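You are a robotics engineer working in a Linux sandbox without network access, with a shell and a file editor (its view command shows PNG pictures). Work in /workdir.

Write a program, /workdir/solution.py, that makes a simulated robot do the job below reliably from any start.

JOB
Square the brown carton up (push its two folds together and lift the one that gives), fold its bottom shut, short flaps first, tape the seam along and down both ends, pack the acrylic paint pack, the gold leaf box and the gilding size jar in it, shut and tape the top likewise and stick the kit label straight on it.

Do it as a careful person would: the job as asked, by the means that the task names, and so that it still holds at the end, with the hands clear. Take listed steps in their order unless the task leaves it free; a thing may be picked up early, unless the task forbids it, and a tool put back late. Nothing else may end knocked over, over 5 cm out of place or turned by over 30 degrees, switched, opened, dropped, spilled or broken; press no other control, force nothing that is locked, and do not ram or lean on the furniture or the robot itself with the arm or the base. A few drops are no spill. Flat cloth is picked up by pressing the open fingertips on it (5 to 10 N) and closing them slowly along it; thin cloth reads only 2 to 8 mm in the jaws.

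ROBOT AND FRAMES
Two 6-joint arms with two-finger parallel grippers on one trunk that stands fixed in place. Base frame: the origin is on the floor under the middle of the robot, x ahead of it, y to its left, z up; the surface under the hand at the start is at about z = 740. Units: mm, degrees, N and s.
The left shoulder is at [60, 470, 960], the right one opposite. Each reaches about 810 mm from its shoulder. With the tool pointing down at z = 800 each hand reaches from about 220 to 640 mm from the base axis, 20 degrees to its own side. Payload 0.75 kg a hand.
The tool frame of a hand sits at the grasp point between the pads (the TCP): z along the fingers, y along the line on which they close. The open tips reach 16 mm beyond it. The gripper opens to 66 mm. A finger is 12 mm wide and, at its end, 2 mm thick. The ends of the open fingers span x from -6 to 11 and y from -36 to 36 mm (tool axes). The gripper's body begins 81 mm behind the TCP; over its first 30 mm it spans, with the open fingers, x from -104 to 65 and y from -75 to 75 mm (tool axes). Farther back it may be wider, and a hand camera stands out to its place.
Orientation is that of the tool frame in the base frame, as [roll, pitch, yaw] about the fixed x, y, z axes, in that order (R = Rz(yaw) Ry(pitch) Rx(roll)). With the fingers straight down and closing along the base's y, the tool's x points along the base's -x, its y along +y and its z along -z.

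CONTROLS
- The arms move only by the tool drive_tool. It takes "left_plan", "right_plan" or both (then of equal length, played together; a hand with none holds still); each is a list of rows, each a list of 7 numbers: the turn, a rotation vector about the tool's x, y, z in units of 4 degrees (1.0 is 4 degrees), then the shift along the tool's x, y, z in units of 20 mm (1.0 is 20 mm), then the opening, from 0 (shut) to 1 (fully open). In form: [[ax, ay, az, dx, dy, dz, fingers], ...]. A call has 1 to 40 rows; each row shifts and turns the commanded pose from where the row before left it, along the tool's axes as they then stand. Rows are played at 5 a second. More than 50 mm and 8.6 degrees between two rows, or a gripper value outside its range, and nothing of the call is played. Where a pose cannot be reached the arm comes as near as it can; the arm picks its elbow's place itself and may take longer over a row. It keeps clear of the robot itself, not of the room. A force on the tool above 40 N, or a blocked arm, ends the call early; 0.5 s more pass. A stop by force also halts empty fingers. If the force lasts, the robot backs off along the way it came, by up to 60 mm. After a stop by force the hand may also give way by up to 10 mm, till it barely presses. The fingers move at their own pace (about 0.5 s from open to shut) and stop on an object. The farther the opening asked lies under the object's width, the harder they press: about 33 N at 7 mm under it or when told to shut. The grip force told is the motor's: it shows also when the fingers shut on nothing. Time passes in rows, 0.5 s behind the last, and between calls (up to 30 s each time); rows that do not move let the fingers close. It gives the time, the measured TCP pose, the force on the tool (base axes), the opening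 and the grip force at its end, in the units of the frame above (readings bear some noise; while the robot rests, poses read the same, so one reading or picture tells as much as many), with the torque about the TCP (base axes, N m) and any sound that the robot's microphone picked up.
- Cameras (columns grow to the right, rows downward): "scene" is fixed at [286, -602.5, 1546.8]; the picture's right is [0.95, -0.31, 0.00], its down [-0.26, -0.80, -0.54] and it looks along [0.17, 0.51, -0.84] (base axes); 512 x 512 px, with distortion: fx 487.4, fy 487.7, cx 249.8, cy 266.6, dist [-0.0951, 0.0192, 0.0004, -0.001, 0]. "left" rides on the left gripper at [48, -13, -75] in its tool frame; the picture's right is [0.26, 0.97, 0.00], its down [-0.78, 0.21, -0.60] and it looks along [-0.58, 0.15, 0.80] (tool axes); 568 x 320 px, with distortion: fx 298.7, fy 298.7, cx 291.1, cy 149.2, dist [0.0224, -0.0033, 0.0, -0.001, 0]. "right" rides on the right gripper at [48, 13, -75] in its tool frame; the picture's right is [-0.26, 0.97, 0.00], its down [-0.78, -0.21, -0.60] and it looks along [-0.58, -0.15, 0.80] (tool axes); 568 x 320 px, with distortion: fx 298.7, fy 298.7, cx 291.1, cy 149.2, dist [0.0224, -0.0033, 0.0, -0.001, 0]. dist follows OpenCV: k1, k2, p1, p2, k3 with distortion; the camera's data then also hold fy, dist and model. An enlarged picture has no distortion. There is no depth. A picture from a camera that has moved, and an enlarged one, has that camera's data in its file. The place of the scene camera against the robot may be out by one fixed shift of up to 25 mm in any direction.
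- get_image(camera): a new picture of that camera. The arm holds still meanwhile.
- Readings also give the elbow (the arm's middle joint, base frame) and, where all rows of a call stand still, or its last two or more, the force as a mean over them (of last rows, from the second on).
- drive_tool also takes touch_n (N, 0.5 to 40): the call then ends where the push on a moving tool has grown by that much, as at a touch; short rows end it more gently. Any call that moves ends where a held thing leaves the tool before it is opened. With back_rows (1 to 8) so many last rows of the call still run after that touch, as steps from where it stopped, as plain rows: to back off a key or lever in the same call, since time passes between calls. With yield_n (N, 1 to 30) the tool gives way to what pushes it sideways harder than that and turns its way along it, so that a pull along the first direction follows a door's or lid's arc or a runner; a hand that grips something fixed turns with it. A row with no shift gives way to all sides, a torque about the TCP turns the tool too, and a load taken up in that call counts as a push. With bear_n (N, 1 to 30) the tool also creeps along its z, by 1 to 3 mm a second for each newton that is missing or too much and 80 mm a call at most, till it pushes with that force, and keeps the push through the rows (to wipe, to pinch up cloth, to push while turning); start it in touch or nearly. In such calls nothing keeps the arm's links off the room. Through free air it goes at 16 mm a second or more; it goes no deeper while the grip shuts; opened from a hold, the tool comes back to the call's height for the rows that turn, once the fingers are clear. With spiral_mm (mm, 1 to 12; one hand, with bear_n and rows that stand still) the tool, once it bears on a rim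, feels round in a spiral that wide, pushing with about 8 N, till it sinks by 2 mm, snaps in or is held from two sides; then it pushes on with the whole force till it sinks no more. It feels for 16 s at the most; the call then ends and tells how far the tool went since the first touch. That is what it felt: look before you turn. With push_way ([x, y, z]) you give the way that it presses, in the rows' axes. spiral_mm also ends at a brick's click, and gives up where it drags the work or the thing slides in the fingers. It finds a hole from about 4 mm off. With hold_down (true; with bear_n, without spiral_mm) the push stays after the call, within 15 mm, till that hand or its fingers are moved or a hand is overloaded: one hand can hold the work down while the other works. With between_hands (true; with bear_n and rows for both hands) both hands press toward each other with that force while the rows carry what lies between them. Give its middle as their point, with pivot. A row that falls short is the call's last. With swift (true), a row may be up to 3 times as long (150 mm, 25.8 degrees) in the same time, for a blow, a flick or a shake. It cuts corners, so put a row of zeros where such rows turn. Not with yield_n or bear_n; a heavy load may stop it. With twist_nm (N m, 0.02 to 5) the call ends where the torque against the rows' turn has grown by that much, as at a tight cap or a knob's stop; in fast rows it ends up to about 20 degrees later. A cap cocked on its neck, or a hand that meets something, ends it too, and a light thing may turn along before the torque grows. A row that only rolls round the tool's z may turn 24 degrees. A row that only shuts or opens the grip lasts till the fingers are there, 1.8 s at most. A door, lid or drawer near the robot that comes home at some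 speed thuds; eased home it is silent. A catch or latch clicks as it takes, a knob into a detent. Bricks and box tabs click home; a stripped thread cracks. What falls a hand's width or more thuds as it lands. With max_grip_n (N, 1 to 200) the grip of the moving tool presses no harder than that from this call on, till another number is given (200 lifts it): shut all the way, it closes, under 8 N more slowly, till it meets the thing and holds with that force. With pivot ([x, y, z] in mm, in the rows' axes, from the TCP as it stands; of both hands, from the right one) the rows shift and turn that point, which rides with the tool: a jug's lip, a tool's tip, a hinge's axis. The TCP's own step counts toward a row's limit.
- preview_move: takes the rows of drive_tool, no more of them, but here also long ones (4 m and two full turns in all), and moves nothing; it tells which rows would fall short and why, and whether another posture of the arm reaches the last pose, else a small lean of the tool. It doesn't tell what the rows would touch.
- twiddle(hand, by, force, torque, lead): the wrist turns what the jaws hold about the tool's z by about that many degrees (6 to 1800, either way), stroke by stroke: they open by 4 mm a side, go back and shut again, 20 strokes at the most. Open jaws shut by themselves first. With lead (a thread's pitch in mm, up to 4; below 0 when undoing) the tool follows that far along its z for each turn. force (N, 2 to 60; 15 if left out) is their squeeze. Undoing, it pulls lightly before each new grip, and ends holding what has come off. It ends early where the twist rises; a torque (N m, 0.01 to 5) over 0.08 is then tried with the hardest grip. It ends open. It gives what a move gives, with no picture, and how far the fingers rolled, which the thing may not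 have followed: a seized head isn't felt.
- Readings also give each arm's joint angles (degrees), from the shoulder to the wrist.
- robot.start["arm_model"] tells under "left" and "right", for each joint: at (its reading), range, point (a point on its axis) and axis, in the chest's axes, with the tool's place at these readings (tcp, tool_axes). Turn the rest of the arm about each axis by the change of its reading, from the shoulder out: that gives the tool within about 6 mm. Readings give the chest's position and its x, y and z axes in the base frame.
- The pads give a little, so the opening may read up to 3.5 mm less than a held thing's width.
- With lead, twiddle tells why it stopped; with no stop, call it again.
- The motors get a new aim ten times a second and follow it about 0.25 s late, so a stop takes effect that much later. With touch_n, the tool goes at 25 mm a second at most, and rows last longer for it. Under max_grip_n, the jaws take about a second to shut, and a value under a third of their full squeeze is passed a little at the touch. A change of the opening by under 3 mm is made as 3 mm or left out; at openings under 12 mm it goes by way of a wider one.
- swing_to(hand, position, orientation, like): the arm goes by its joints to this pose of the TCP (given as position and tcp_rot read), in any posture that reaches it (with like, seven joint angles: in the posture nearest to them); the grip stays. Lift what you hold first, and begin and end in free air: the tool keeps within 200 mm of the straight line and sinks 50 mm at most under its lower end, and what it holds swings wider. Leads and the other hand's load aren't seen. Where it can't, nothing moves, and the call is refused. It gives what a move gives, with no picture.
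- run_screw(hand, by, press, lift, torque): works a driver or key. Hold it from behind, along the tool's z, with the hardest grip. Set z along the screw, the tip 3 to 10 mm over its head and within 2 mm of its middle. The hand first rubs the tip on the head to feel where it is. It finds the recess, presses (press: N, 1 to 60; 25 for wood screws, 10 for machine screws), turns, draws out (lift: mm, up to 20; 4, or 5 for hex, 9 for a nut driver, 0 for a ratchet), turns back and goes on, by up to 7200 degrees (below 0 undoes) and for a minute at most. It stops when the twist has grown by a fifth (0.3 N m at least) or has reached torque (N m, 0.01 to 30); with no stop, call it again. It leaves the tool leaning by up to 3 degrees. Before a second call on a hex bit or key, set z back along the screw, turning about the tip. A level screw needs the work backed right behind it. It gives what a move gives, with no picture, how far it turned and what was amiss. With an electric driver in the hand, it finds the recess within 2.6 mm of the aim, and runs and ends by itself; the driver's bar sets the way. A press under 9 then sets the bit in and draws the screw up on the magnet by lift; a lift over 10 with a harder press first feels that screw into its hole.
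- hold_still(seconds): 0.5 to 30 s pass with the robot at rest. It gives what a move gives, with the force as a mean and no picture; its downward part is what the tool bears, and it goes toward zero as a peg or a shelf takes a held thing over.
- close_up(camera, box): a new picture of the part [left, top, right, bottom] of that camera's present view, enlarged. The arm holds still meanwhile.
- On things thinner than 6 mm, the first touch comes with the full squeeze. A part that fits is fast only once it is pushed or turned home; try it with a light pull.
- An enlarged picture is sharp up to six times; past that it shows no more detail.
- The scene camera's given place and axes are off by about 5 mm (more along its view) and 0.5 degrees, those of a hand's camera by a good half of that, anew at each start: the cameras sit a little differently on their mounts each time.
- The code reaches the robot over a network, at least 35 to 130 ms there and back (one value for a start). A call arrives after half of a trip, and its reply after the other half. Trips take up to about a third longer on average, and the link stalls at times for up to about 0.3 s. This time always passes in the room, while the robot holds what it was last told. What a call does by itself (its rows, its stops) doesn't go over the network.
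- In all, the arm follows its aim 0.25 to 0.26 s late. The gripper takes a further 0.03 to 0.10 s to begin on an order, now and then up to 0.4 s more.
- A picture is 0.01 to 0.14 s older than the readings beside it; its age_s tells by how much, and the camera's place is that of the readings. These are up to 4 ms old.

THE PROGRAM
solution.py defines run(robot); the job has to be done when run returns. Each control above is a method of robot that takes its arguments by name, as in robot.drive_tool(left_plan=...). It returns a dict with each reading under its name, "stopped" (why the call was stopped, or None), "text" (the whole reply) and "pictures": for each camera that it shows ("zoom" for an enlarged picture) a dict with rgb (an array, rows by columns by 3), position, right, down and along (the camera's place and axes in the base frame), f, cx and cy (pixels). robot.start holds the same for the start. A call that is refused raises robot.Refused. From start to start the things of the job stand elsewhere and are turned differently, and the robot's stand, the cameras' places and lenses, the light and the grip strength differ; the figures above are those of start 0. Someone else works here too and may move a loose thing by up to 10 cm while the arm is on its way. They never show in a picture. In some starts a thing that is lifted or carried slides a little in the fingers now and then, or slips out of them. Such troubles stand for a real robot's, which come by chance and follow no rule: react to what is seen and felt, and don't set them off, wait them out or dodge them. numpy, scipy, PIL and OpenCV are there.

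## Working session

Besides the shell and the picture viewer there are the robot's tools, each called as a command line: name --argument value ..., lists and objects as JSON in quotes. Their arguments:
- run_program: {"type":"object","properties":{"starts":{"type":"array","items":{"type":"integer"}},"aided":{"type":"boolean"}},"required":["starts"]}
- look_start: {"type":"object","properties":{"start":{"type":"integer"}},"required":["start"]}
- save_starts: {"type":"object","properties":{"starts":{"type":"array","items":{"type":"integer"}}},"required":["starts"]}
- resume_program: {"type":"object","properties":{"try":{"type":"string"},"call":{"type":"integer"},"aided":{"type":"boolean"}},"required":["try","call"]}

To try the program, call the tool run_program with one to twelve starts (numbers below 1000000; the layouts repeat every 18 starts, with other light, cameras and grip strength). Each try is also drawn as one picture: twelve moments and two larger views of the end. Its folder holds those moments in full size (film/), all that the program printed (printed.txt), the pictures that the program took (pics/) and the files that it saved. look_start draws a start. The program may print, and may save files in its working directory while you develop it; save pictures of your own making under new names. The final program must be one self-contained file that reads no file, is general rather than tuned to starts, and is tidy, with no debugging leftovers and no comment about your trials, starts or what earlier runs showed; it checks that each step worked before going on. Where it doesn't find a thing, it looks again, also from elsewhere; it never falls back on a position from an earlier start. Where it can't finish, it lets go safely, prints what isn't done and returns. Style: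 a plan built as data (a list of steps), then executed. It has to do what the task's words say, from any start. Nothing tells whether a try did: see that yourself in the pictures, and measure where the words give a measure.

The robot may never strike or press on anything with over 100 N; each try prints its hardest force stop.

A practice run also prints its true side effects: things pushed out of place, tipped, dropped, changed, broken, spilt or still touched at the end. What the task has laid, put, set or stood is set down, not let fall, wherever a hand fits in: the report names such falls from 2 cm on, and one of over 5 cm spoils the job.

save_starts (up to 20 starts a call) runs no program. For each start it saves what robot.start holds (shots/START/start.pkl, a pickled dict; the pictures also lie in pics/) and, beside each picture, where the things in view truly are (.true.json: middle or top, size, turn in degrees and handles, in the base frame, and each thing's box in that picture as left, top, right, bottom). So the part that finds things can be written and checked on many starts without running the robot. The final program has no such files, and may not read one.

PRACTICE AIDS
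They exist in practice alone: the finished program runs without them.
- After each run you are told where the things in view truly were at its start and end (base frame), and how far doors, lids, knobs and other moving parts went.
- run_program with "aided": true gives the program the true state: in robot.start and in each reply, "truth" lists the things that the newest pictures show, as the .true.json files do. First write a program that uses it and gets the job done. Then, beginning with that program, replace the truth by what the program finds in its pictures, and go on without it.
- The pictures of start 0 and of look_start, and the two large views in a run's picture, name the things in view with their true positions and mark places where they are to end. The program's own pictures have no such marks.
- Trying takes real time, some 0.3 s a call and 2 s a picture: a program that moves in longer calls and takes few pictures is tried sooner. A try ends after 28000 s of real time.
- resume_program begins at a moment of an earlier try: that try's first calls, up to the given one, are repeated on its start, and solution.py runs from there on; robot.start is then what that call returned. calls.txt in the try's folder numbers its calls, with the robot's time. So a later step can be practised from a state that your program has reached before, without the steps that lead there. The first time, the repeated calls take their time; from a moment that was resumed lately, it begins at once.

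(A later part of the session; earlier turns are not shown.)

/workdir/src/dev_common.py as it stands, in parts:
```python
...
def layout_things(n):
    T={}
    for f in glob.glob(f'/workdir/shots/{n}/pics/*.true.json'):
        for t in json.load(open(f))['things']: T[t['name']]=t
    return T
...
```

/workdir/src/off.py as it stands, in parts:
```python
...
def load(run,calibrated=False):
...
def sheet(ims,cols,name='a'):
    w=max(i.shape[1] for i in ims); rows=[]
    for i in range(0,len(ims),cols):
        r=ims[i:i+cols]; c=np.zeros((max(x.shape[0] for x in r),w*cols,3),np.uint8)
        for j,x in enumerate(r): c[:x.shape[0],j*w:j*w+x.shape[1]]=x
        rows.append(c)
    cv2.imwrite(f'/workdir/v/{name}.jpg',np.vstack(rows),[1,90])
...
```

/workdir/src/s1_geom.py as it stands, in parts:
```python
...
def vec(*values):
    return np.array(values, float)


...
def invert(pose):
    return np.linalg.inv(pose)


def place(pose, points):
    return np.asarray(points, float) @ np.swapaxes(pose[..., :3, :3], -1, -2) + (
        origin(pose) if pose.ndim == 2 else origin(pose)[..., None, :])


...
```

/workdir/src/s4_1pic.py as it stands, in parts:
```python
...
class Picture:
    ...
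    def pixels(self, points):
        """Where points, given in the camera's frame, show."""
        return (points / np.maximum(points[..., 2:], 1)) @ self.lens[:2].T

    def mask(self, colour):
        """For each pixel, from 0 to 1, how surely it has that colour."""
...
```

```bash
cd /workdir; sed -n 430,850p src/s5_steps.py; cat src/s6_main.py
```

```text
    job.play("press", cover)
    scene.carton = scene.carton.with_flaps(range(4), 90)
    job.eyes.find_carton()


SPREAD, SPREAD_REST = -70.0, -32.0


def spread_move(job, carton, walls):
    """The hands push two opposite flaps outward from within, one against the other."""
    angles = np.linspace(0, SPREAD, 8)

    def legs(side, wall, dip, roll):
        def key(angle, force=0, off=0, up=0, **how):
            flap = carton.with_flaps([wall], angle).panels()[3 * wall + 1].pose
            pose = carton.pose @ aim(90 + 90 * side, dip, roll)
            pose[:3, 3] = place(flap, (0, CARD / 2 + 6 + off, 15)) + up * Z
            return Key(pose, 0, -force * flap[:3, 1], **how)

        return {"near": [key(0, off=14, up=70), key(0, off=14)],
                "spread": [key(angle, min(7, -angle / 7), rows=3) for angle in angles],
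                "leave": [key(angle, off=3, rows=2) for angle in angles[:2:-1]]
                + [key(angles[3], off=12, up=70)]}

    room = work_room(job.scene)
    styles = ((62, 0), (62, 180)) if NEAR in walls else ((78, 90), (78, -90))
    return Move(tuple(best_track(arm, (legs(arm.side, wall, *style) for style in styles), room)
                      for arm, wall in zip(job.rig.arms, walls)),
                tuple(carton.with_flaps(walls, angle) for angle in angles[::2])).heeding(room.boxes)


def spread_flaps(job, walls):
    move = feasible(spread_move(job, job.scene.carton, walls), "spread the flaps")
    job.approach(*move.tracks)
    job.play("spread", *move.tracks)
    job.rig.wait(5)
    job.play("leave", *move.tracks)
    job.scene.carton = job.scene.carton.with_flaps(walls, SPREAD_REST)
    job.eyes.find_carton()


def packing_move(job, carton):
    moves = [spread_move(job, carton, walls) for walls in ((NEAR, FAR), (LEFT, RIGHT))]
    return Move(sum((m.tracks for m in moves), ()), (carton.with_flaps(range(4), SPREAD),),
                min(m.limit for m in moves))


# ---------------------------------------------------------------------------- taping

# Poses of the hand in the gun's frame.
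GUN_GRIPS = [shift(x, -18, -22.5) @ aim(0, dip, 180) for x, dip in ((-32, 65), (-42, 76))]
TAB = 47.0      # tape down each end


def gun_load(grip):
    gun = invert(grip)
    return Load(place_balls(gun, GUN_BALLS), GUN_WEIGHT, place(gun, (5, -10, 0)), place(gun, ROLLER))


def yielding_path(arm, poses, joints, point, axle):
    """Refine a joint path so that `point` of the hand keeps to its way, while the hand's turn
    gives a little, most about `axle`, to carry the wrist smoothly through its straight posture."""
    wanted, axles = place(poses, [point])[:, 0], poses[:, :3, :3] @ axle
    stiffness = np.eye(3) / .7 + axles[:, :, None] * axles[:, None] * (1 / 3 - 1 / .7)
    smooth = (vec(.3, .3, .3, 1, .3, 1) / 6) ** 2

    def assess(joints):
        links = arm.links(joints)
        spot, axes = place(links[:, 5], [point])[:, 0], arm.axes(links)
        turned = np.einsum("nij,nj->ni", stiffness, turn_of(links[:, 5] @ invert(poses)))
        errors = np.hstack([(spot - wanted) * 10, turned])
        slopes = np.concatenate([10 * np.radians(np.cross(axes, spot[:, None] - origin(links))),
                                 axes @ stiffness], -1)
        return (errors ** 2).sum() + (smooth * np.diff(joints, axis=0) ** 2).sum(), errors, slopes

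    damping, (cost, errors, slopes) = 1.0, assess(joints)
    for _ in range(60):
        steps = np.pad(np.diff(joints, axis=0), ((1, 1), (0, 0)))
        gradient = np.einsum("nij,nj->ni", slopes, errors) + smooth * (steps[:-1] - steps[1:])
        blocks = slopes @ np.swapaxes(slopes, 1, 2) + np.diag(2 * smooth + damping)
        bands = np.zeros((7, len(joints), 6))
        bands[6] = -smooth
        for k in range(6):
            bands[k, :, :6 - k] = np.diagonal(blocks, -k, 1, 2)
        trial = joints - solveh_banded(bands.reshape(7, -1), gradient.ravel(), lower=True).reshape(-1, 6)
        result = assess(trial)
        if result[0] < cost:
            settled = np.abs(trial - joints).max() < .02
            joints, (cost, errors, slopes), damping = trial, result, max(damping / 3, 1e-3)
            if settled:
                break
        else:
            damping *= 5
    return joints, np.abs(errors).max()


def stroke_solver(grip):
    point, axle = place(invert(grip), ROLLER), grip[2, :3]

    def solver(arm, poses):
        plain = arm.solve(poses)
        exact = [arm.follow(poses, first) for first in plain[:, 0]]
        paths = [path for path in exact if np.abs(path[:, 4]).min() > 25]
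        if paths:
            return paths
        for twist in (90, -90):
            guess = plain[0] * (1, 1, 1, 0, 0, 0) + (0, 0, 0, twist, 0, 0)
            rest = invert(arm.hand(guess)) @ poses
            guess[:, 4] = azimuth(rest[:, [2, 0], 2].T)
            rest = rot_y(-guess[:, 4]) @ rest
            guess[:, 5] = np.unwrap(arm.sense[5] * azimuth(rest[:, :2, 0].T), period=360)
            exact.append(guess)
        refined = [yielding_path(arm, poses, guess, point, axle) for guess in exact]
        return [path for path, error in refined if error < 4] or exact[:2]

    return solver


def stroke_legs(carton, grip):
    """The roller goes up the right end, along the seam and down the left end; then the gun tips
    forward so that its blade cuts the tape."""
    top, corner = top_of(carton) @ shift(z=CARD / 2), LENGTH / 2 + CARD
    side = corner + ROLLER_RADIUS

    def key(along, up, slant, push=0, press=0, **how):
        gun = top @ shift(along, 0, up) @ rot_y(-slant) @ rot_x(-90) @ shift(*-ROLLER)
        return Key(gun @ grip, 0, top[:3, :3] @ (push, 0, -press), **how)

    def rounding(end, angle, slant):
        return key(end * corner + ROLLER_RADIUS * sin(angle), ROLLER_RADIUS * cos(angle), slant,
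                   -4 * sin(angle), 4 * cos(angle))

    def cutting(slant, push=0, away=0):
        blade = (rot_y(-slant) @ rot_x(-90))[0, :3] @ (BLADE - ROLLER)
        return key(corner + max(ROLLER_RADIUS, -blade) + away, -TAB - away / 4, slant, -push, pace=6)

    return {
        "near": [key(-side - 45, -TAB + 30, -85), key(-side - 20, -TAB, -85)],
        "start": [key(-side, -TAB, -85, pace=6), key(-side, -TAB, -85, 4, rows=3),
                  key(-side, 0, -90, 4, pace=5)]
        + [key(-corner + along, up, -90, push, press, rows=2) for along, up, push, press in (
            (-11, 8, 3, 0), (-8, 14, 2, 0), (-3, 17, 1, 0), (3, 16, 0, 3), (8, 13, 0, 8))]
        + [key(0, ROLLER_RADIUS, -94, 0, 8, pace=8)],
        "finish": [key(30, ROLLER_RADIUS, -95, 0, 8, pace=8),
                   key(corner - 4, ROLLER_RADIUS, -133, 0, 8, pace=4)]
        + [rounding(1, angle, -135 - angle / 9) for angle in range(0, 91, 15)]
        + [key(side, -TAB, -145, -4, pace=5)],
        "cut": [cutting(slant, 4) for slant in range(-142, -114, 3)],
        "leave": [cutting(-115, away=35), key(side + 45, 20, -115)]}


def stroke_track(job, carton, grip):
    return Track(job.right, stroke_legs(carton, grip), job.scene.room(False, False, False),
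                 load=gun_load(grip), solver=stroke_solver(grip))


def steadying(carton):
    def key(up, press=0, **how):
        return Key(top_of(carton) @ shift(60, -58, up) @ aim(126, 46), 0, -press * Z, **how)

    return {"near": [key(40), key(30)], "press": [key(9), key(9, 12, rows=4)],
            "leave": [key(9, rows=3), key(40)]}


def sealing_move(job, carton):
    """All that it takes to shut and tape the carton where it stands, to rate the place."""
    tracks = closing_move(job, carton).tracks + short_flap_move(job, carton).tracks
    tracks += (Track(job.left, steadying(carton), work_room(job.scene)),)
    if Move(tracks).spare > 0:
        strayed = replace(carton, pose=shift(10, 5) @ carton.pose @ rot_z(-5))
        tracks += (stroke_track(job, strayed, GUN_GRIPS[0]),)
    return Move(tracks, (carton,)).heeding(job.scene.fixtures())


def gun_legs(hand):
    def key(grip, out=0, up=0, **how):
        return Key(shift(z=up) @ hand @ back(out), grip, **how)

    return {"near": [key(.55, 100), key(.55, 60)], "in": [key(.55, pace=10)],
            "shut": [key(0), key(0, rows=3)], "lift": [key(0, up=40, pace=10), key(0, up=90)],
            "above": [key(0, up=20)], "down": [key(0, up=2, pace=5)],
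            "open": [key(0, rows=3), key(.55, rows=3)], "leave": [key(.55, 110)]}


def lift_off(job, arm, up):
    """Ease the push of a hand that presses down and raise it."""
    keys = [Key(arm.target, arm.row[6], rows=3), Key(shift(z=up) @ arm.target, arm.row[6])]
    job.play("up", feasible(Track(arm, {"up": keys}, Room([]), start=arm.row), "lift the hand"))


def tape_seam(job):
    rig, scene, right = job.rig, job.scene, job.right
    gun = scene.gun

    def option(grip):
        fetches = (gun_legs(gun @ grip @ rot_z(twist)) for twist in (0, 5, -5, 9, -9))
        return Move((best_track(right, fetches, scene.room(gun=False)),
                     stroke_track(job, scene.carton, grip)))

    move = feasible(best_of(map(option, GUN_GRIPS)), "tape the seam")
    fetch, stroke = move.tracks
    job.approach(fetch)
    job.play("in", fetch)
    job.play("shut", fetch, max_grip_n=200)
    right.load, scene.gun = stroke.load, None
    job.play("lift", fetch)

    steady = feasible(Track(job.left, steadying(scene.carton), work_room(scene)), "hold the carton")
    job.approach(stroke)
    job.play("start", stroke)
    lift_off(job, job.left, 50)
    job.approach(steady)
    job.play("press", steady)
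    job.play("finish", stroke)
    job.play("cut", stroke)
    job.play("leave", stroke)
    job.play("leave", steady)

    rig.travel(right, fetch["above"].stretches[0][0, :6], scene.room())
    job.play("above", fetch)
    rig.settle(right)
    job.play("down", fetch)
    right.load, scene.gun = Load(), gun
    job.play("open", fetch)
    job.play("leave", fetch)
    job.eyes.find_carton()


def tow_to_sealing(job):
    carton = job.scene.carton.with_flaps((NEAR, FAR), -8)
    relocate(job, tow_move, [carton.moved_to(*p) for p in sealing_places(job.scene)], sealing_move,
             "shut and tape the carton")


# ---------------------------------------------------------------------------- the items

ITEM_GRIP, ITEM_BITE = 10.0, 14.0       # squeeze, and how far the fingertips reach down the sides


def item_load(item, grip):
    points = item.box(np.eye(4)).dots(28)
    if item.is_round:
        points = np.vstack([place(rot_z(a), points * (.71, .71, 1)) for a in (0, 30, 60)])
    held = invert(grip)
    return Load(as_balls(place(held, points)), 1.0, place(held, points.mean(0)))


def item_grips(item, turns):
    """Poses of the hand in the item's frame, jaws across its width."""
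    room_along = (item.size[0] - item.size[1]) / 3
    return [shift(along, 0, item.size[2] - ITEM_BITE) @ aim(turn, 90 - tilt)
            for tilt in (0, 14, -14, 26, -26) for turn in turns
            for along in sorted({0, room_along, -room_along}, key=abs)]


def pick_track(job, item, grip):
    """The best way to the item; a round one may be taken from any side."""
    def legs(turn):
        def key(opening, up=0, **how):
            return Key(shift(z=up) @ item.pose @ rot_z(turn) @ grip, opening, **how)

        return {"near": [key(1, 90), key(1, 32)], "in": [key(1, pace=10)],
                "shut": [key(0), key(0, rows=7)], "lift": [key(0, 70, pace=15)]}

    turns = range(0, 360, 30) if item.is_round else (0, 180)
    return best_track(job.left, map(legs, turns), job.scene.room(but=item))


def put_track(job, item, pose, grip, room, clear=70):
    def key(opening, up=0, **how):
        return Key(shift(z=up) @ pose @ grip, opening, **how)

    held, loose = item.size[1] / JAWS, min(1, (item.size[1] + 9) / JAWS)
    legs = {"near": [key(held, clear), key(held, 14)], "down": [key(held, 1, pace=4)],
            "open": [key(loose, rows=3)], "leave": [key(loose, clear + 10, pace=15)]}
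    track = Track(job.left, legs, room, load=item_load(item, grip))
    if track.rows is not None:
        track.rows[:track.spans["down"][-1].stop, 6] = 0
    return track


def move_item(job, item, pick, put):
    job.approach(pick)
    job.play("in", pick)
    job.play("shut", pick, max_grip_n=ITEM_GRIP)
    job.left.load, item.pose = put.load, None
    job.play("lift", pick)
    job.approach(put)
    job.play("down", put)
    job.left.load = Load()
    job.play("open", put)
    job.play("leave", put)


def set_aside(job, items, moves):
    """Move one of the items to a free spot on the left of the table."""
    scene = job.scene
    pick, item, grip = best_of(((pick_track(job, item, grip), item, grip) for item in items
                                for grip in item_grips(item, [0])), lambda option: option[0].spare)
    feasible(pick, f"pick up the {item.name}")
    room = scene.room(but=item)

    def put_options():
        for y in np.arange(scene.left_edge - 35, 100, -25):
            for x, turn in itertools.product(np.arange(scene.near_edge + 40, 600, 25), (0, 180, 90, 270)):
                pose = shift(x, y, TABLE) @ rot_z(turn)
                foot = as_balls(item.box(pose).dots(20))
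                if (foot[:, 0].min() > scene.near_edge + 12 and foot[:, 1].max() < scene.left_edge - 10
                        and gaps(foot, room.boxes) > 35
                        and not any(move.touches(replace(item, pose=pose)) for move in moves)):
                    yield put_track(job, item, pose, grip, room), pose

    put, pose = best_of(put_options(), lambda option: option[0].spare) or (None, None)
    move_item(job, item, pick, feasible(put, f"set the {item.name} aside"))
    item.pose = pose
    job.eyes.find_items()


def pack_item(job, index):
    scene = job.scene
    item, carton = scene.items[index], scene.carton
    packed = [other.box(carton.pose @ other.slot) for other in scene.items if other.slot is not None]
    above_floor = [panel for i, panel in enumerate(carton.panels()) if i % 3 < 2]
    room = Room(scene.room(carton=False, but=item).boxes + above_floor + packed)
    along, across = item.spot
    slots = [shift(s, l, CARD / 2 - SHORT_HINGE) @ rot_z(90)
             for s in (along, -along) for l in {across, -across}]

    def option(lean, grip, slot):
        edge = math.copysign(item.size[1] / 2, slot[0, 3])
        leaning = slot @ shift(y=edge) @ rot_x(-math.copysign(lean, edge)) @ shift(y=-edge)
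        put = put_track(job, item, carton.pose @ leaning, grip, room, clear=150)
        return Move((pick_track(job, item, grip), put) if put.spare > 0 else (put,)), slot

    slots = [slot for slot in slots
             if gaps(as_balls(item.box(carton.pose @ slot).dots(20)), packed) > 0]
    choices = itertools.product((9, 14), item_grips(item, (0, 180)), slots)
    move, slot = best_of(itertools.starmap(option, choices), lambda option: option[0].spare)
    move_item(job, item, *feasible(move, f"pack the {item.name}").tracks)
    item.slot = slot
    LOG.append(str((origin(slot),place(invert(carton.pose),origin(move.tracks[1].arm.hand(move.tracks[1]['down'].stretches[0][-1,:6])@back(100))))))#DEV
    job.eyes.find_carton()


# ---------------------------------------------------------------------------- the label

LABEL_BITE, LABEL_ACROSS = 14.0, 31.0


def peeling_legs(feeder, roll):
    def key(ahead, up, grip=0, dip=22, **how):
        return Key(feeder @ shift(LABEL_EDGE + LABEL_BITE + ahead, 0, FEEDER_SIZE[2] + up)
                   @ aim(0, dip, roll), grip, **how)

    return {"near": [key(-60, 60, .45), key(-35, 8, .45)], "in": [key(0, 3, .45, pace=8)],
            "shut": [key(0, 5), key(0, 5, rows=5)],
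            "peel": [key(6, 16, dip=34, pace=4), key(18, 40, dip=45, pace=4),
                     key(36, 78, dip=45, pace=4), key(36, 130, dip=45, pace=8)]}


def laying_legs(spot, roll):
    """The label's far end touches first; the hand then comes down in an arc about that end."""
    free = LABEL_SIZE[0] - LABEL_BITE - 2

    def key(angle, grip=0, out=0, up=0, **how):
        tip = shift(LABEL_SIZE[0] / 2 - free * cos(angle) - out, 0, free * sin(angle) + up)
        return Key(spot @ tip @ aim(0, 28, roll), grip, **how)

    return {"near": [key(41, up=50), key(41, up=18)],
            "lay": [key(41, pace=3)] + [key(angle, rows=2) for angle in range(35, 4, -5)],
            "leave": [key(5, .2, up=6, rows=4), key(5, .2, 22, 6, pace=3), key(5, .2, 60, 40)]}


def dabbing_legs(spot, dip):
    def dab(along):
        def key(up, press=0, **how):
            return Key(spot @ shift(along, 0, up) @ aim(180, dip), .6, -press * Z, **how)

        return [key(25), key(5, pace=8), key(5, 12, rows=4), key(5, rows=2), key(25), key(60)]

    first = dab(42)
    return {"near": [first[5], first[0]], "press": first[1:3],
            "dab": first[3:5] + [key for along in (14, -14, -42) for key in dab(along)[:5]]
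            + dab(-42)[5:]}


def label_move(job, spot):
    room = work_room(job.scene)
    sheet = Load(as_balls(np.array([(x, 0, z) for x in (-38, 38) for z in (0, 50, 100)], float), 10))

    def option(roll):
        return Move((Track(job.left, peeling_legs(job.scene.feeder, roll),
                           Room(job.scene.others + job.scene.carton.panels())),
                     Track(job.left, laying_legs(spot, roll), room, load=sheet),
                     best_track(job.right, (dabbing_legs(spot, dip) for dip in (58, 50, 68)), room)))

    return best_of(map(option, (90, -90)))


def stick_label(job):
    spot = top_of(job.scene.carton) @ shift(0, LABEL_ACROSS, CARD / 2) @ rot_z(180)
    peel, lay, dab = feasible(label_move(job, spot), "stick the label on").tracks
    job.approach(peel)
    job.play("in", peel)
    job.play("shut", peel, max_grip_n=200)
    job.play("peel", peel)
    job.left.load = lay.load
    job.approach(lay)
    job.play("lay", lay)
    job.left.load = Load()
    job.approach(dab)
    job.play("press", dab)
    job.play("leave", lay)
    job.play("dab", dab)
    job.eyes.find_carton()
# ---------------------------------------------------------------------------- the plan

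class Step(NamedTuple):
    name: str
    do: Callable


PLAN = [
    Step("find the things", lambda job: job.eyes.survey()),
    Step("lay the flat carton ready", lay_carton_ready),
    Step("square the carton up", square_carton),
    Step("stand it bottom up", partial(tip_carton, places=sealing_places, work=sealing_move)),
    Step("fold the short bottom flaps", fold_short_flaps),
    Step("fold the long bottom flaps", fold_long_flaps),
    Step("tape the bottom", tape_seam),
    Step("lay it on its side", partial(tip_carton, places=turning_places, work=standing_move)),
    Step("stand it top up", partial(tip_carton, places=packing_places, work=packing_move)),
    Step("spread the long flaps", partial(spread_flaps, walls=(NEAR, FAR))),
    Step("spread the short flaps", partial(spread_flaps, walls=(LEFT, RIGHT))),
    Step("pack the acrylic paint pack", partial(pack_item, index=0)),
    Step("pack the gold leaf box", partial(pack_item, index=1)),
    Step("pack the gilding size jar", partial(pack_item, index=2)),
    Step("draw it over for taping", tow_to_sealing),
    Step("fold the short top flaps", fold_short_flaps),
    Step("fold the long top flaps", fold_long_flaps),
    Step("tape the top", tape_seam),
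    Step("stick the label on", stick_label),
]


def run(robot):
    job = Job(robot)
    for step in PLAN:
        step.do(job)
```

```bash
cd /workdir/src; ls; cat build.sh; for f in dev_common.py dev_log.py dev_aided.py dev_stub.py dry.py off.py; do echo "### $f"; cat $f; done; echo; cat /tmp/collect.py; cat /tmp/a5.py
```

```text
build.sh
cfg.json
dev_aided.py
dev_common.py
dev_log.py
dev_stub.py
dry.py
off.py
s1_geom.py
s2_arm.py
s3_world.py
s4_1pic.py
s4_2eyes.py
s5_steps.py
s6_main.py
#!/bin/bash
# build.sh 'json cfg' extra files...
cd /workdir/src; echo "$1" > cfg.json; shift
cat s1_geom.py s2_arm.py s3_world.py s4_*.py s5_*.py s6_main.py dev_common.py dev_log.py "$@" > ../solution.py
python -m py_compile ../solution.py
python - <<'P'
import json,pickle
c=json.load(open('cfg.json'))
if c.get('from'): print('resume',c['from'],pickle.load(open(f"/workdir/runs/{c['from']}/ck{c['first']:02d}.pkl",'rb'))['n'])
P
### dev_common.py


# ============================================================ development overlay
import json, glob, pickle, sys, types, time, os
np.set_printoptions(precision=1, suppress=True, linewidth=220)
EDGE = [210,300,215,230,278,275,275,272,245,280,278,215,280,235,272,262,282,245]
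LEFT_EDGE = [440,500,470,365,450,490,500,500,480,420,500,370,380,430,370,400,500,480]
LEAF = [685,775,605,680,730,725,728,690,695,755,735,655,728,690,728,712,675,690]
HUB = [(478,-527,22),(554,-472,38),(495,-405,27),(466,-470,-12),(522,-499,11),(569,-372,23),(519,-466,17),(546,-341,3),(487,-438,13),(535,-567,-8),(532,-430,29),(461,-646,-1),(519,-550,12),(455,-503,10),(566,-594,2),(504,-558,13),(523,-476,7),(491,-488,-5)]
CAL = {8:{'right':vec(-0.45,-0.49,0.79,0.71,-0.83,-1.02),'left':vec(-0.82,-0.12,0.14,2.3,0.44,1.24)},13:{'right':vec(-0.52,-0.89,1.04,0.73,-0.91,-0.36),'left':vec(0.55,0.19,-0.46,-3.3,2.12,1.6)}}
WALLS = ('front','right','back','left')
def kabsch(P,Q):
    a,b=P.mean(0),Q.mean(0); U,_,Vt=np.linalg.svd((Q-b).T@(P-a)); T=np.eye(4); T[:3,:3]=U@np.diag([1,1,np.linalg.det(U@Vt)])@Vt; T[:3,3]=b-T[:3,:3]@a
    return T
def true_carton(things, old=None):
    T={t['name']:t for t in things}; g=lambda n:T.get('brown carton'+n)
    an=[t['now'] if w!='back' else 180-t['now'] for w in WALLS[1:] if (t:=g(f' {w} wall'))]
    fl=np.array([[(g(f' {w} {e} flap') or {}).get('now',np.nan) for w in WALLS] for e in('bottom','top')],float)
    if old is not None: fl=np.where(np.isnan(fl),old.flaps,fl)
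    c=Carton(np.eye(4),an[0] if an else (old.shear if old else FLAT),np.nan_to_num(fl)); pan=c.boxes(); P,Q=[],[]
    for i,w in enumerate(WALLS):
        for j,n in enumerate((f' {w} wall' if i else '',f' {w} bottom flap',f' {w} top flap')):
            if g(n): P.append(origin(pan[3*i+j].pose)); Q.append(g(n)['centre'])
    if len(P)<3 or np.linalg.svd(np.array(P)-np.mean(P,0))[1][1]<10: return None
    c.pose=kabsch(np.array(P),np.array(Q,float)); return c
def tidy(c):
    if abs(c.pose[2,2])>.7:
        c=c.upright(); return replace(c,pose=shift(*origin(c.pose))@rot_z(heading(c.pose)))
    if c.pose[2,1]>0:
        b=c.base; return replace(Carton.lying(shift(*origin(b)[:2],TABLE)@rot_z(heading(b)),c.shear),flaps=c.flaps)
    return c
def foot(t): return shift(*t['centre'][:2],t['foot_top_z'][0])@rot_z(t['yaw'])
def layout_things(n):
    T={}
    for f in glob.glob(f'/workdir/shots/{n}/pics/*.true.json'):
        for t in json.load(open(f))['things']: T[t['name']]=t
    return T
def fill_scene(scene,n):
    T=layout_things(n); t=T.get('brown carton') or dict(centre=[505,-75],yaw=-128)
    scene.carton=Carton.lying(shift(*t['centre'][:2],TABLE)@rot_z(t['yaw']+90),FLAT)
    if 'brown carton' not in T and true_carton(T.values()): scene.carton=tidy(true_carton(T.values()))
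    for it in scene.items: it.pose=foot(T[it.name])
    t=T['kit label']; scene.feeder.pose=shift(*t['centre'][:2],TABLE)@rot_z(t['yaw']+90)@shift(26)
    x,y,a=HUB[n]; scene.gun.pose=shift(x,y,TABLE+GUN_HEIGHT)@rot_z(a)@shift(*-ROLL)
    scene.near_edge,scene.left_edge=EDGE[n],LEFT_EDGE[n]; scene.unseen=[]
    scene.leaflet.pose=shift(LEAF[n],-175,TABLE)
def layout_of(start):
    T={t['name']:t for t in start['truth']}; score=[]
    for n in range(18):
        L=layout_things(n); score.append(np.mean([np.linalg.norm(vec(*L[k]['centre'])-T[k]['centre']) for k in T if k in L and 'centre' in T[k]]))
    return int(np.argmin(score))
def show(c):
    if abs(c.pose[2,2])>.7:
        c=c.upright(); return f"up {origin(c.pose)} az {heading(c.pose):.1f} tilt {np.degrees(np.arccos(min(1,c.pose[2,2]))):.0f} sh {c.shear:.0f} fl {c.flaps[0].round()} {c.flaps[1].round()}"
    return f"ly {origin(c.pose)} x {c.pose[:3,0]*100} z {c.pose[:3,2]*100} sh {c.shear:.0f} fl {np.abs(c.flaps).max(1).round()}"
### dev_log.py


# ---- logging and checkpoints
CFG = json.load(open('/workdir/src/cfg.json'))
LOGF = open('log.txt','w'); NCALL=[0]; LAST={}; TRUTH={}
def log(*a): print(*a,file=LOGF,flush=True)
_call=Rig.call
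def call(self,control,**k):
    if NCALL[0]==CFG.get('calls'): NCALL[0]+=1; raise RuntimeError('enough')
    NCALL[0]+=1; r=_call(self,control,**k); LAST.update(r)
    for t in r.get('truth') or []: TRUTH[t['name']]=t
    for l in r['text'].split('\n'):
        if l.startswith('heard'): log('     ',l)
    if r.get('stopped'): log('      STOP',r['stopped'])
    return r
Rig.call=call
def status(a):
    e=invert(a.target)@a.pose
    return f"{a.name[0]} {origin(a.pose).round().astype(int)} e{origin(a.pose)-origin(a.target)} r{np.linalg.norm(turn_of(e)):.1f} F{np.round(LAST.get(a.name+'_force',[0])).astype(int)} w{a.width:.1f}"+(f' q{a.joints.round().astype(int)} dq{(a.joints-a.row[:6]).round().astype(int)}' if CFG.get('q') else '')
_play=Rig.play
def play(self,*legs,**o):
    if legs[0].name in CFG.get('split',[]) and len(legs[0].stretches)>1:
        k=CFG.get('chunk',1)
        for i in range(0,len(legs[0].stretches),k):
            play(self,*(l._replace(stretches=l.stretches[i:i+k]) for l in legs),**o)
        return
    try: _play(self,*legs,**o)
    finally:
        if legs[0].name not in CFG.get('mute',['near','leave','in','shut','open','above','up']): log(f"  {NCALL[0]:4d} {legs[0].name:8s}",' | '.join(status(l.arm) for l in legs))
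    if legs[0].name in CFG.get('snap',[]) : snap(self,legs[0].name)
Rig.play=play
def snap(rig,tag):
    if 'zoom' in CFG and tag not in('carton','items'): r=rig.call('close_up',camera='scene',box=CFG['zoom']); im=r['pictures']['zoom']
    else: r=rig.call('get_image',camera='scene'); im=r['pictures']['scene']
    cv2.imwrite(f'snap_{NCALL[0]:04d}_{tag}.jpg',im['rgb'][...,::-1])
    if r.get('truth'):
        c=true_carton(r['truth']); log('       true',show(c) if c else None)
    return r
_swing=Rig.swing
def swing(self,arm,j): log('      swing',arm.name,arm.joints,j); _swing(self,arm,j)
Rig.swing=swing
def save_state(job,name):
    arms={a.name:{k:(v.__dict__ if k=='load' else v) for k,v in a.__dict__.items()} for a in job.rig.arms}
    def enc(v):
        if isinstance(v,(Carton,Item)): return (type(v).__name__,dict(v.__dict__))
        if isinstance(v,Box): return ('Box',dict(pose=v.pose,half=v.half))
        if isinstance(v,list): return [enc(x) for x in v]
        return v
    eyes={k:v for k,v in job.eyes.__dict__.items() if isinstance(v,(np.ndarray,float,int,dict))}
    pickle.dump(dict(n=NCALL[0],arms=arms,scene={k:enc(v) for k,v in job.scene.__dict__.items()},eyes=eyes,truth=TRUTH),open(name,'wb'))
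def load_state(job,name):
    S=pickle.load(open(name,'rb')); NCALL[0]=S['n']; TRUTH.update(S['truth'])
    def dec(v):
        if isinstance(v,tuple) and v and v[0] in('Carton','Item','Box'): return globals()[v[0]](**v[1])
        if isinstance(v,list): return [dec(x) for x in v]
        return v
    for a in job.rig.arms:
        for k,v in S['arms'][a.name].items(): setattr(a,k,Load(**v) if k=='load' else v)
    for k,v in S['scene'].items(): setattr(job.scene,k,dec(v))
    job.eyes.__dict__.update(S['eyes'])
def run(robot):
    import traceback
    job=Job(robot); first=CFG.get('first',0)
    if CFG.get('from'): load_state(job,f"/workdir/runs/{CFG['from']}/ck{first:02d}.pkl")
    try:
        for i,step in enumerate(PLAN[:CFG.get('upto',99)]):
            if i<first: continue
            log(f'== {i} {step.name} (call {NCALL[0]}, t {LAST.get("time",0):.0f})'); step.do(job); save_state(job,f'ck{i+1:02d}.pkl')
            if NCALL[0]>CFG.get('calls',1e9): break
        if 'experiment' in globals(): experiment(job)
        log('end',NCALL[0]); save_state(job,'ck99.pkl')
    except Exception:
        log(traceback.format_exc(limit=-3)); snap(job.rig,'fail')
### dev_aided.py


class Eyes:
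    def __init__(s,rig,scene): s.rig,s.scene=rig,scene
    def survey(s):
        n=CFG['start']; fill_scene(s.scene,n%18)
        for a in s.rig.arms:
            a.offsets=CAL[n][a.name]; a.start_afresh(); s.rig.swing(a,a.joints)
    def find_carton(s):
        r=snap(s.rig,'carton'); old=s.scene.carton; c=true_carton(r['truth'])
        if c is None: log('  no carton truth'); return
        c=tidy(c) if (abs(c.pose[2,2])>.7 or c.flaps.max()<45) else c
        if abs(c.pose[2,2])>.7: c.flaps[:]=np.where(c.flaps==0,old.upright().flaps,c.flaps); c=c.moved_to(*origin(c.pose)[:2],heading(c.pose))
        else: c=old.moved_to(*origin(c.pose)[:2],heading(c.pose)) if c.flaps.max()>45 else c
        log('       was ',show(old)); s.scene.carton=c
    def find_items(s):
        snap(s.rig,'items')
        for it in s.scene.loose_items():
            log('      ',it.name,origin(it.pose),'true',TRUTH[it.name]['centre']); it.pose=foot(TRUTH[it.name])
### dev_stub.py
class Eyes:
    def __init__(self, rig, scene): self.rig, self.scene = rig, scene
### dry.py
"""planning dry run: python dry.py layouts [-v]"""
import sys
for f in('s1_geom','s2_arm','s3_world','s4_stub','s5_steps','s6_main','dev_common'): exec(compile(open(f'/workdir/src/{f}.py').read(),f,'exec'))
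V='-v' in sys.argv
class Fake:
    class Refused(Exception): pass
    def __init__(s,n): s.start=pickle.load(open(f'/workdir/shots/{n}/start.pkl','rb'))
ROWS=[0]; NEAR_ARMS=[99,'']; STEP=['']
def drive(self,rows,**o):
    n=len(next(iter(rows.values()))); ROWS[0]+=n+3
    B=[a.balls(rows[a][:,:6],rows[a][:,6]) if a in rows else a.body()[None] for a in self.arms]
    g=ball_gaps(*B).min()
    if g<NEAR_ARMS[0]: NEAR_ARMS[:]=g,STEP[0]
    for a,r in rows.items():
        if np.abs(r[0,:6]-a.row[:6]).max()>36: print('   !! jump',STEP[0],a.name,a.row[:6],r[0,:6])
        a.row=r[-1].copy(); a.read=a.row[:6].copy(); a.width=max(a.row[6]*JAWS,0)
Rig.drive=drive; Rig.wait=lambda s,t:None
for k in('find_carton','find_items','find_gun','find_label'): setattr(Eyes,k,lambda s,*a,**k:None)
_T=Track.__init__
def _init(s,arm,legs,room,*a,**k): s.room=room; _T(s,arm,legs,room,*a,**k)
Track.__init__=_init
def why(t):
    if t.rows is None: return t.arm.name[0]+':reach'
    Q=t.rows[:,:6]; js=joint_spare(Q)
    leg=lambda i:next(n for n,sp in t.spans.items() if i<sp[-1].stop)
    if js<=t.spare+.01:
        m=np.minimum(Q-JOINT_LOW-3,JOINT_HIGH-Q-3); m[:,2]=Q[:,2]-22; m[1:]=np.minimum(m[1:],35-np.abs(np.diff(Q,axis=0))); i,j=np.unravel_index(m.argmin(),m.shape)
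        return f'{t.arm.name[0]}:q{j+1}={Q[i,j]:.0f}@{leg(i)}'
    B=t.balls(); i=t.room.gaps(B).argmin(); b=B[i,FIRST_FOREARM_BALL:]; D=np.array([x.distance(b[:,:3])-b[:,3] for x in t.room.boxes]); k,j=np.unravel_index(D.argmin(),D.shape)
    if D.min()-3>t.spare+.01: return f'{t.arm.name[0]}:table@{leg(i)}'
    return f'{t.arm.name[0]}:box{origin(t.room.boxes[k].pose).round().astype(int)}ball{j}@{leg(i)}'
_f=feasible; LOG=[]
def feasible(o,what):
    if o is not None and (V or o.spare<8): LOG.append(f'{what}: {o.spare:.0f}'+''.join(' '+why(t) for t in getattr(o,'tracks',[o]) if t.spare<8)+(f' lim {o.limit:.0f}' if getattr(o,'limit',99)<8 else ''))
    return _f(o,what)
def make(n):
    job=Job(Fake(n)); Eyes.survey=lambda s:fill_scene(s.scene,n); return job
def dry(n,upto=99):
    job=make(n); t0=time.time(); ROWS[0]=0; NEAR_ARMS[:]=99,''; LOG.clear(); places=[]
    for st in PLAN[:upto]:
        STEP[0]=st.name; t=time.time()
        try: st.do(job)
        except Trouble as e: print(n,'FAIL',st.name,e,LOG); return job
        c=job.scene.carton
        if 'ready' in st.name: places.append((*origin(c.base if c.shear<45 else c.pose)[:2].round().astype(int).tolist(),round(heading(c.pose))))
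        if V: print(f'{st.name:30s} {time.time()-t:.1f}s',show(c),LOG); LOG.clear()
    print(n,f'ok {time.time()-t0:.0f}s sim {ROWS[0]/5:.0f}s arms {NEAR_ARMS[0]:.0f} ({NEAR_ARMS[1]})',places,LOG); return job
if __name__=='__main__' and len(sys.argv)>1:
    for n in (range(18) if sys.argv[1]=='all' else map(int,sys.argv[1].split(','))): dry(n)
### off.py
"""offline vision helpers"""
import sys,glob,copy
for f in ['s1_geom.py','s2_arm.py','s3_world.py']+sorted(glob.glob('/workdir/src/s4_*.py'))+['dev_common.py']: exec(compile(open(f if f[0]=='/' else '/workdir/src/'+f).read(),f,'exec'))
class Fake:
    class Refused(Exception): pass
    def __init__(s,start): s.start=start
def load(run,calibrated=False):
    D=pickle.load(open(glob.glob(f'/workdir/runs/{run}*/rec.pkl')[0],'rb')); rig=Rig(Fake(D['start'])); E=Eyes(rig,Scene())
    cams={'scene':E.fixed,**{a.name:c for a,c in E.hands.items()}}; P=[]
    def setcal(v):
        rows=v[12:].reshape(5,6).copy(); E.fixed.error=rows[0]
        for i,(a,c) in enumerate(E.hands.items()): a.offsets,c.error=rows[1+i],rows[3+i]
    for r in D['rec']:
        if r['tag'] not in('start','first','cal'): setcal(D['values'])
        c=cams[r['cam']]
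        if c.arm: c.arm.read=r['read']
        p=Picture(c,r['shot'],r['body']); p.tag=r['tag']; p.shot=r['shot']; P.append(p)
    if not calibrated: setcal(D['values']*0)
    E.setcal=setcal
    return E,P,D
def draw(p,boxes,scale=1.,screens=()):
    im=cv2.undistort(p.shot['rgb'],p.lens,vec(*p.shot.get('dist',[0]*5)))[...,::-1].copy(); im[p.shown<.5]//=2; im[p.shown<.5,0]+=60
    im=cv2.resize(im,None,fx=scale,fy=scale,interpolation=cv2.INTER_CUBIC)
    o=outline_of(boxes,origin(p.pose),4,screens); pts=place(invert(p.pose),o.on(boxes)); n=o.normals@p.pose[:3,:3]
    for c in set(o.colours):
        k=o.colours==c; off,found,vis=p.find_edges(c,pts[k],n[k],4)
        for uv,a,f,v in zip(p.pixels(pts[k]),off,found,vis):
            if v: cv2.circle(im,tuple((((uv+.5)*scale-.5)*16).round().astype(int).tolist()),20,(0,255,0) if f and abs(a)<2.5 else (0,255,255) if f else (0,0,255),-1,cv2.LINE_AA,4)
    return im
def sheet(ims,cols,name='a'):
    w=max(i.shape[1] for i in ims); rows=[]
    for i in range(0,len(ims),cols):
        r=ims[i:i+cols]; c=np.zeros((max(x.shape[0] for x in r),w*cols,3),np.uint8)
        for j,x in enumerate(r): c[:x.shape[0],j*w:j*w+x.shape[1]]=x
        rows.append(c)
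    cv2.imwrite(f'/workdir/v/{name}.jpg',np.vstack(rows),[1,90])
def free_camera(p,boxes):
    """the picture's own camera correction against the boxes"""
    keep=p.camera.error.copy()
    def sk(v): p.camera.error=keep+v; return boxes
    r=fit([p],sk,vec(30,30,30,5,5,5),(25,14,8,5,3,3),ROBOT_BOXES); sk(r.values); pose=p.pose; p.camera.error=keep
    return pose,r



REC=[]
_P=Picture.__init__
def _init(s,camera,shot,body):
    _P(s,camera,shot,body); s.index=len(REC); REC.append(dict(cam=camera.name,shot=shot,body=body,read=s.read,tag=TAG[0]))
Picture.__init__=_init
TAG=['start']
def run(robot):
    import traceback
    t0=time.time(); job=Job(robot); E=job.eyes; rig=job.rig; truth={t['name']:t for t in robot.start.get('truth',[])}
    try:
        for a in rig.arms: rig.swing(a,a.joints)
        mid=vec(430,-130,TABLE); TAG[0]='first'
        pics=E.views(mid,190,rig.arms)
        guess=Carton.lying(shift(430,-100,TABLE),FLAT)
        S=[E.locate(guess,[p]) for p in pics]
        for s in S: log(None if s is None else (show(s.thing),s.fit.matched,s.fit.shown),time.time()-t0)
        c=max((s for s in S if s),key=lambda s:s.fit.matched*s.fit.share).thing; mid=origin(c.pose); TAG[0]='cal'; pics=[]
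        for a in rig.arms:
            E.rest(rig.other(a),mid); pics+=E.calibration_views(a,c); log(a.name,len(pics),time.time()-t0)
        E.rest(a,mid); pics.append(E.zoom(mid,230))
        s=E.calibrate(c,pics); log(show(s.thing),s.fit.matched,s.fit.shown,time.time()-t0); log(s.fit.values[12:].reshape(5,6))
        log('true',show(true_carton(TRUTH.values()))); 
        for a in rig.arms: a.start_afresh()
        TAG[0]='survey'; E.snap(E.fixed)
        for a,p,r in((job.left,(400,80),150),(job.left,(420,280),150),(job.right,(460,-470),160),(job.right,(600,-200),200)): E.face(a,vec(*p,TABLE),r)
        n=layout_of(robot.start); log('layout',n); fill_scene(job.scene,n); room=job.scene.room(); touches=[]; TAG[0]='touch'
        job.scene.others=[]
        for a in rig.arms:
            E.rest(rig.other(a),mid); done=[]
            for dip,toward,roll in((56,-80*a.side,80*a.side),(88,-30*a.side,180),(48,-40*a.side,180)):
                opts=[]
                for x,y in itertools.product(range(int(EDGE[n])+30,560,20),range(-440,200,20)):
                    if gaps(as_balls(vec(x,y,745)[None]),job.scene.carton.boxes())>45: continue
                    key=lambda up,press=0,**k:Key(shift(x,y,TABLE+up)@aim(toward,dip,roll),0,-press*Z,**k)
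                    if gaps(as_balls(vec(x,y,745)[None]),room.boxes)<22: continue
                    opts.append((math.hypot(x-380,y+130-a.side*150)-min([math.hypot(x-u,y-v) for u,v in done],default=0),x,y,{'near':[key(90),key(16)],'down':[key(-5,3,pace=4),key(-5,3,rows=3)],'leave':[key(90)]}))
                for _,x,y,legs in sorted(opts,key=lambda o:o[0]):
                    t=Track(a,legs,room)
                    if t.spare>5: break
                else: continue
                done.append((x,y)); job.approach(t); job.play('down',t); touches.append((a.name,a.read.copy(),dip)); log('   touch',a.name,x,y,dip,origin(a.pose)[2]-TABLE); E.snap(E.hands[a]); job.play('leave',t)
        pickle.dump(dict(rec=REC,truth=TRUTH,start={k:v for k,v in robot.start.items()},guess=c.__dict__,values=s.fit.values,touches=touches,layout=n),open('rec.pkl','wb'))
    except Exception: log(traceback.format_exc(limit=-3))
    log('done',NCALL[0],LAST['time'],time.time()-t0)
exec(open('/workdir/src/off.py').read())
ims=[]
for run in sys.argv[1:]:
    E,P,D=load(run,True); S=E.scene; S.carton=Carton(**D['guess']).varied(D['values'][:12])
    T=dict(D['truth']); T.update({t['name']:t for t in D['start']['truth']}); tc=tidy(true_carton(D['truth'].values()))
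    gauge=S.carton.pose@invert(tc.pose)
    pics=[p for p in P if p.tag=='survey']; print(run,len(pics))
    for th,name,sym in [(S.feeder,'kit label',360),(S.gun,'red tape gun',360),(S.leaflet,None,360)]+[(i,i.name,180) for i in S.items]:
        t0=time.time(); s=E.locate(th.at(shift(0,0,TABLE+th.height)),pics,high=vec(900,480) if name is None else TABLE_HIGH)
        if s is None: print('   ',th.name,None); continue
        th.pose=s.thing.pose; c=origin(th.boxes()[0].pose if th is S.feeder else th.pose); e=''
        if name in T: e=(c-place(gauge,T[name]['centre']))[:2],round(wrap(heading(th.pose)-T[name]['yaw']-90*(th is S.feeder)-heading(gauge),sym),1)
        print('   ',th.name,c[:2],round(heading(th.pose),1),e,s.fit.matched,s.fit.shown,f'{time.time()-t0:.1f}s')
    if not ims:
        for p in pics:
            im=None
            for th in S.things():
                x=draw(p,th.boxes(),1.15,S.boxes(th)); base=draw(p,[Box(shift(),vec(9,9,9),'card')],1.15) if im is None else base
                im=base.copy() if im is None else im; k=(x!=base).any(2); im[k]=x[k]
            ims.append(im)
sheet(ims,3)
```

View /workdir/v/a.jpg

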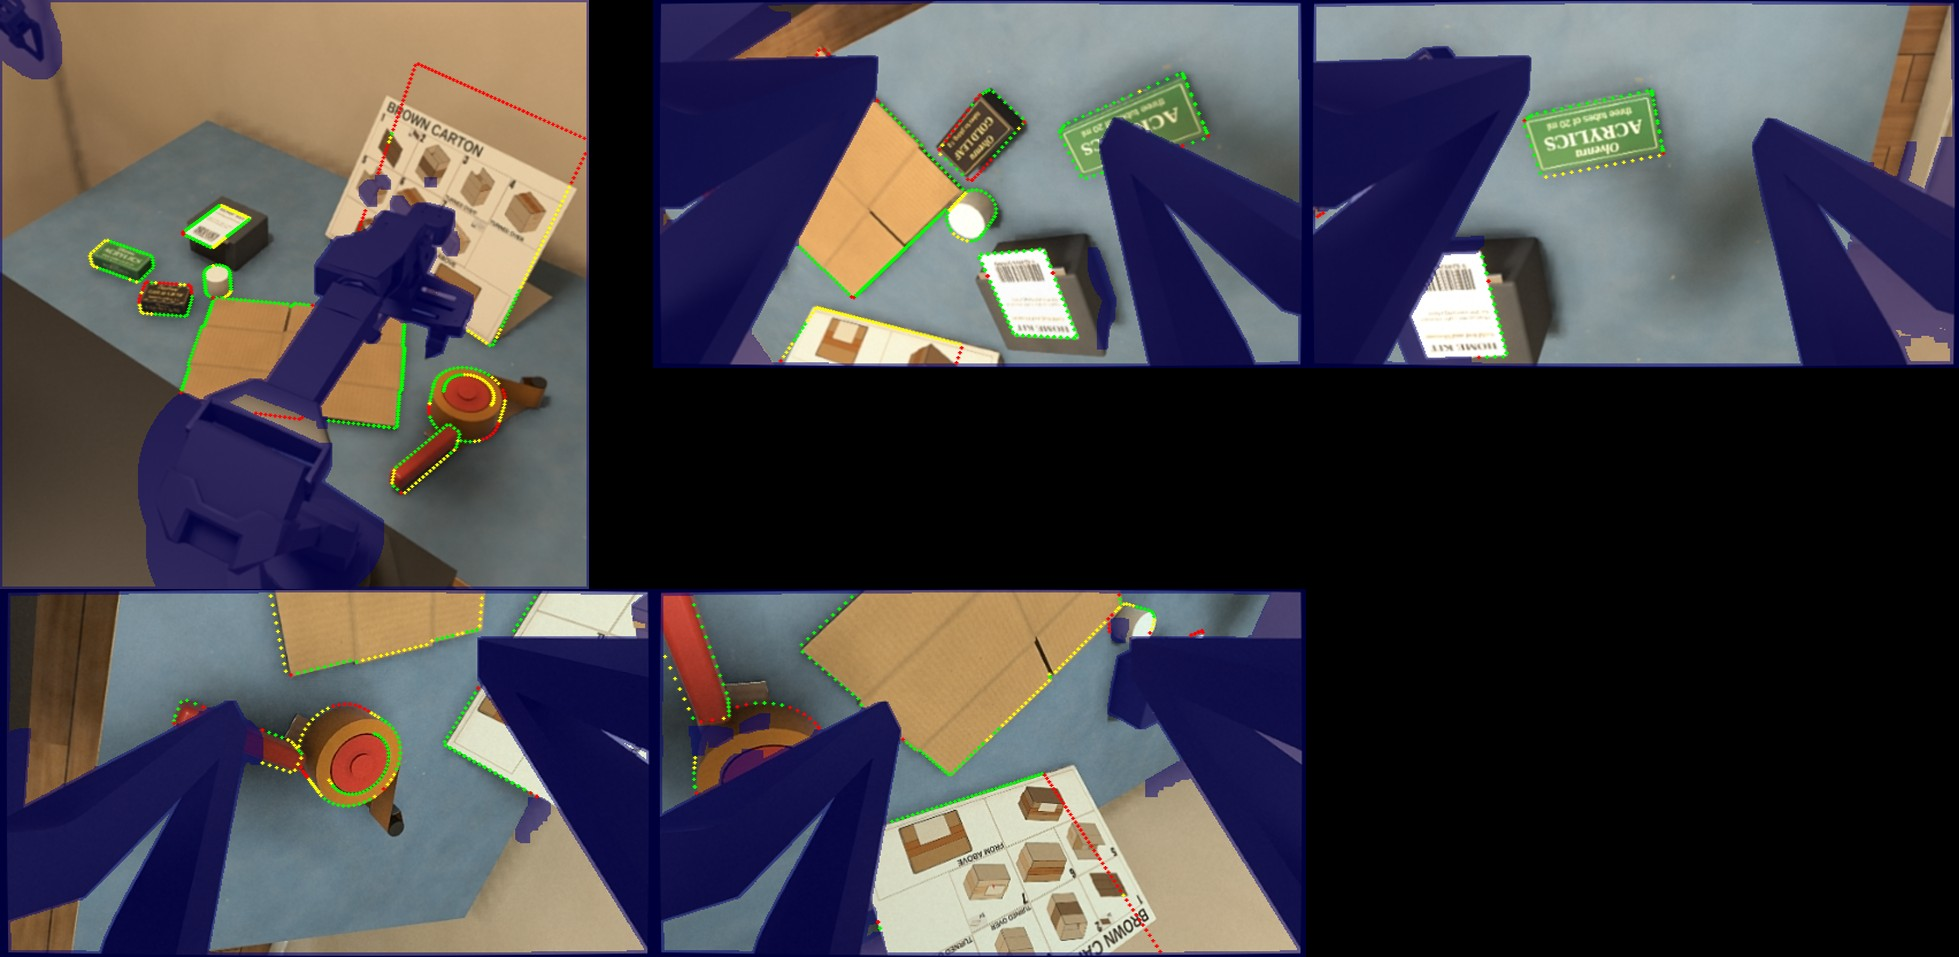

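View /workdir/start0/pics/000_scene.png

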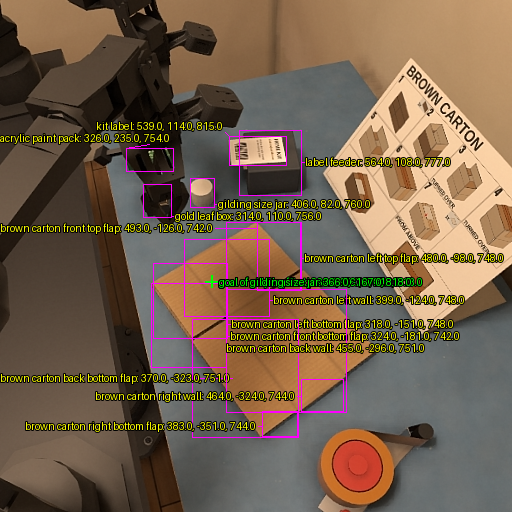

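```bash
cd /workdir; export OMP_NUM_THREADS=1 OPENBLAS_NUM_THREADS=1; cat > /tmp/b1.py <<'E'
exec(open('/workdir/src/off.py').read())
ims=[]
for run in ['058_start13','059_start20','059_start21','059_start25','059_start29','059_start35']:
    E,P,D=load(run,True); S=E.scene
    T=dict(D['truth']); T.update({t['name']:t for t in D['start']['truth']})
    L=layout_things(D['layout']); c=vec(*L['gold leaf box']['centre']); row=[]
    for p in P:
        if p.tag not in('cal','survey'): continue
        q=place(invert(p.pose),c); uv=p.pixels(q); r=p.lens[0,0]*70/q[2]
        h,w=p.shown.shape
        if q[2]<50 or not(r*.6<uv[0]<w-r*.6 and r*.6<uv[1]<h-r*.6): continue
        im=cv2.undistort(p.shot['rgb'],p.lens,vec(*p.shot.get('dist',[0]*5)))[...,::-1]
        M=np.array([[60/r,0,60-uv[0]*60/r],[0,60/r,60-uv[1]*60/r]])
        a=cv2.warpAffine(im,M,(120,120),flags=cv2.INTER_CUBIC); m=cv2.warpAffine(np.dstack([p.mask('table'),p.mask('black'),1-p.shown]),M,(120,120))
        row.append((-cv2.warpAffine(p.shown,M,(120,120))[30:90,30:90].mean()+q[2]/2000,np.vstack([a,(m*255).astype(np.uint8)])))
    row=[x for _,x in sorted(row,key=lambda x:x[0])][:5]; ims+=row+[np.zeros((240,120,3),np.uint8)]*(5-len(row))
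sheet(ims,10)
E
python /tmp/b1.py
```

```text
Traceback (most recent call last):
  File "/tmp/b1.py", line 6, in <module>
    L=layout_things(D['layout']); c=vec(*L['gold leaf box']['centre']); row=[]
                    ~^^^^^^^^^^
KeyError: 'layout'
```

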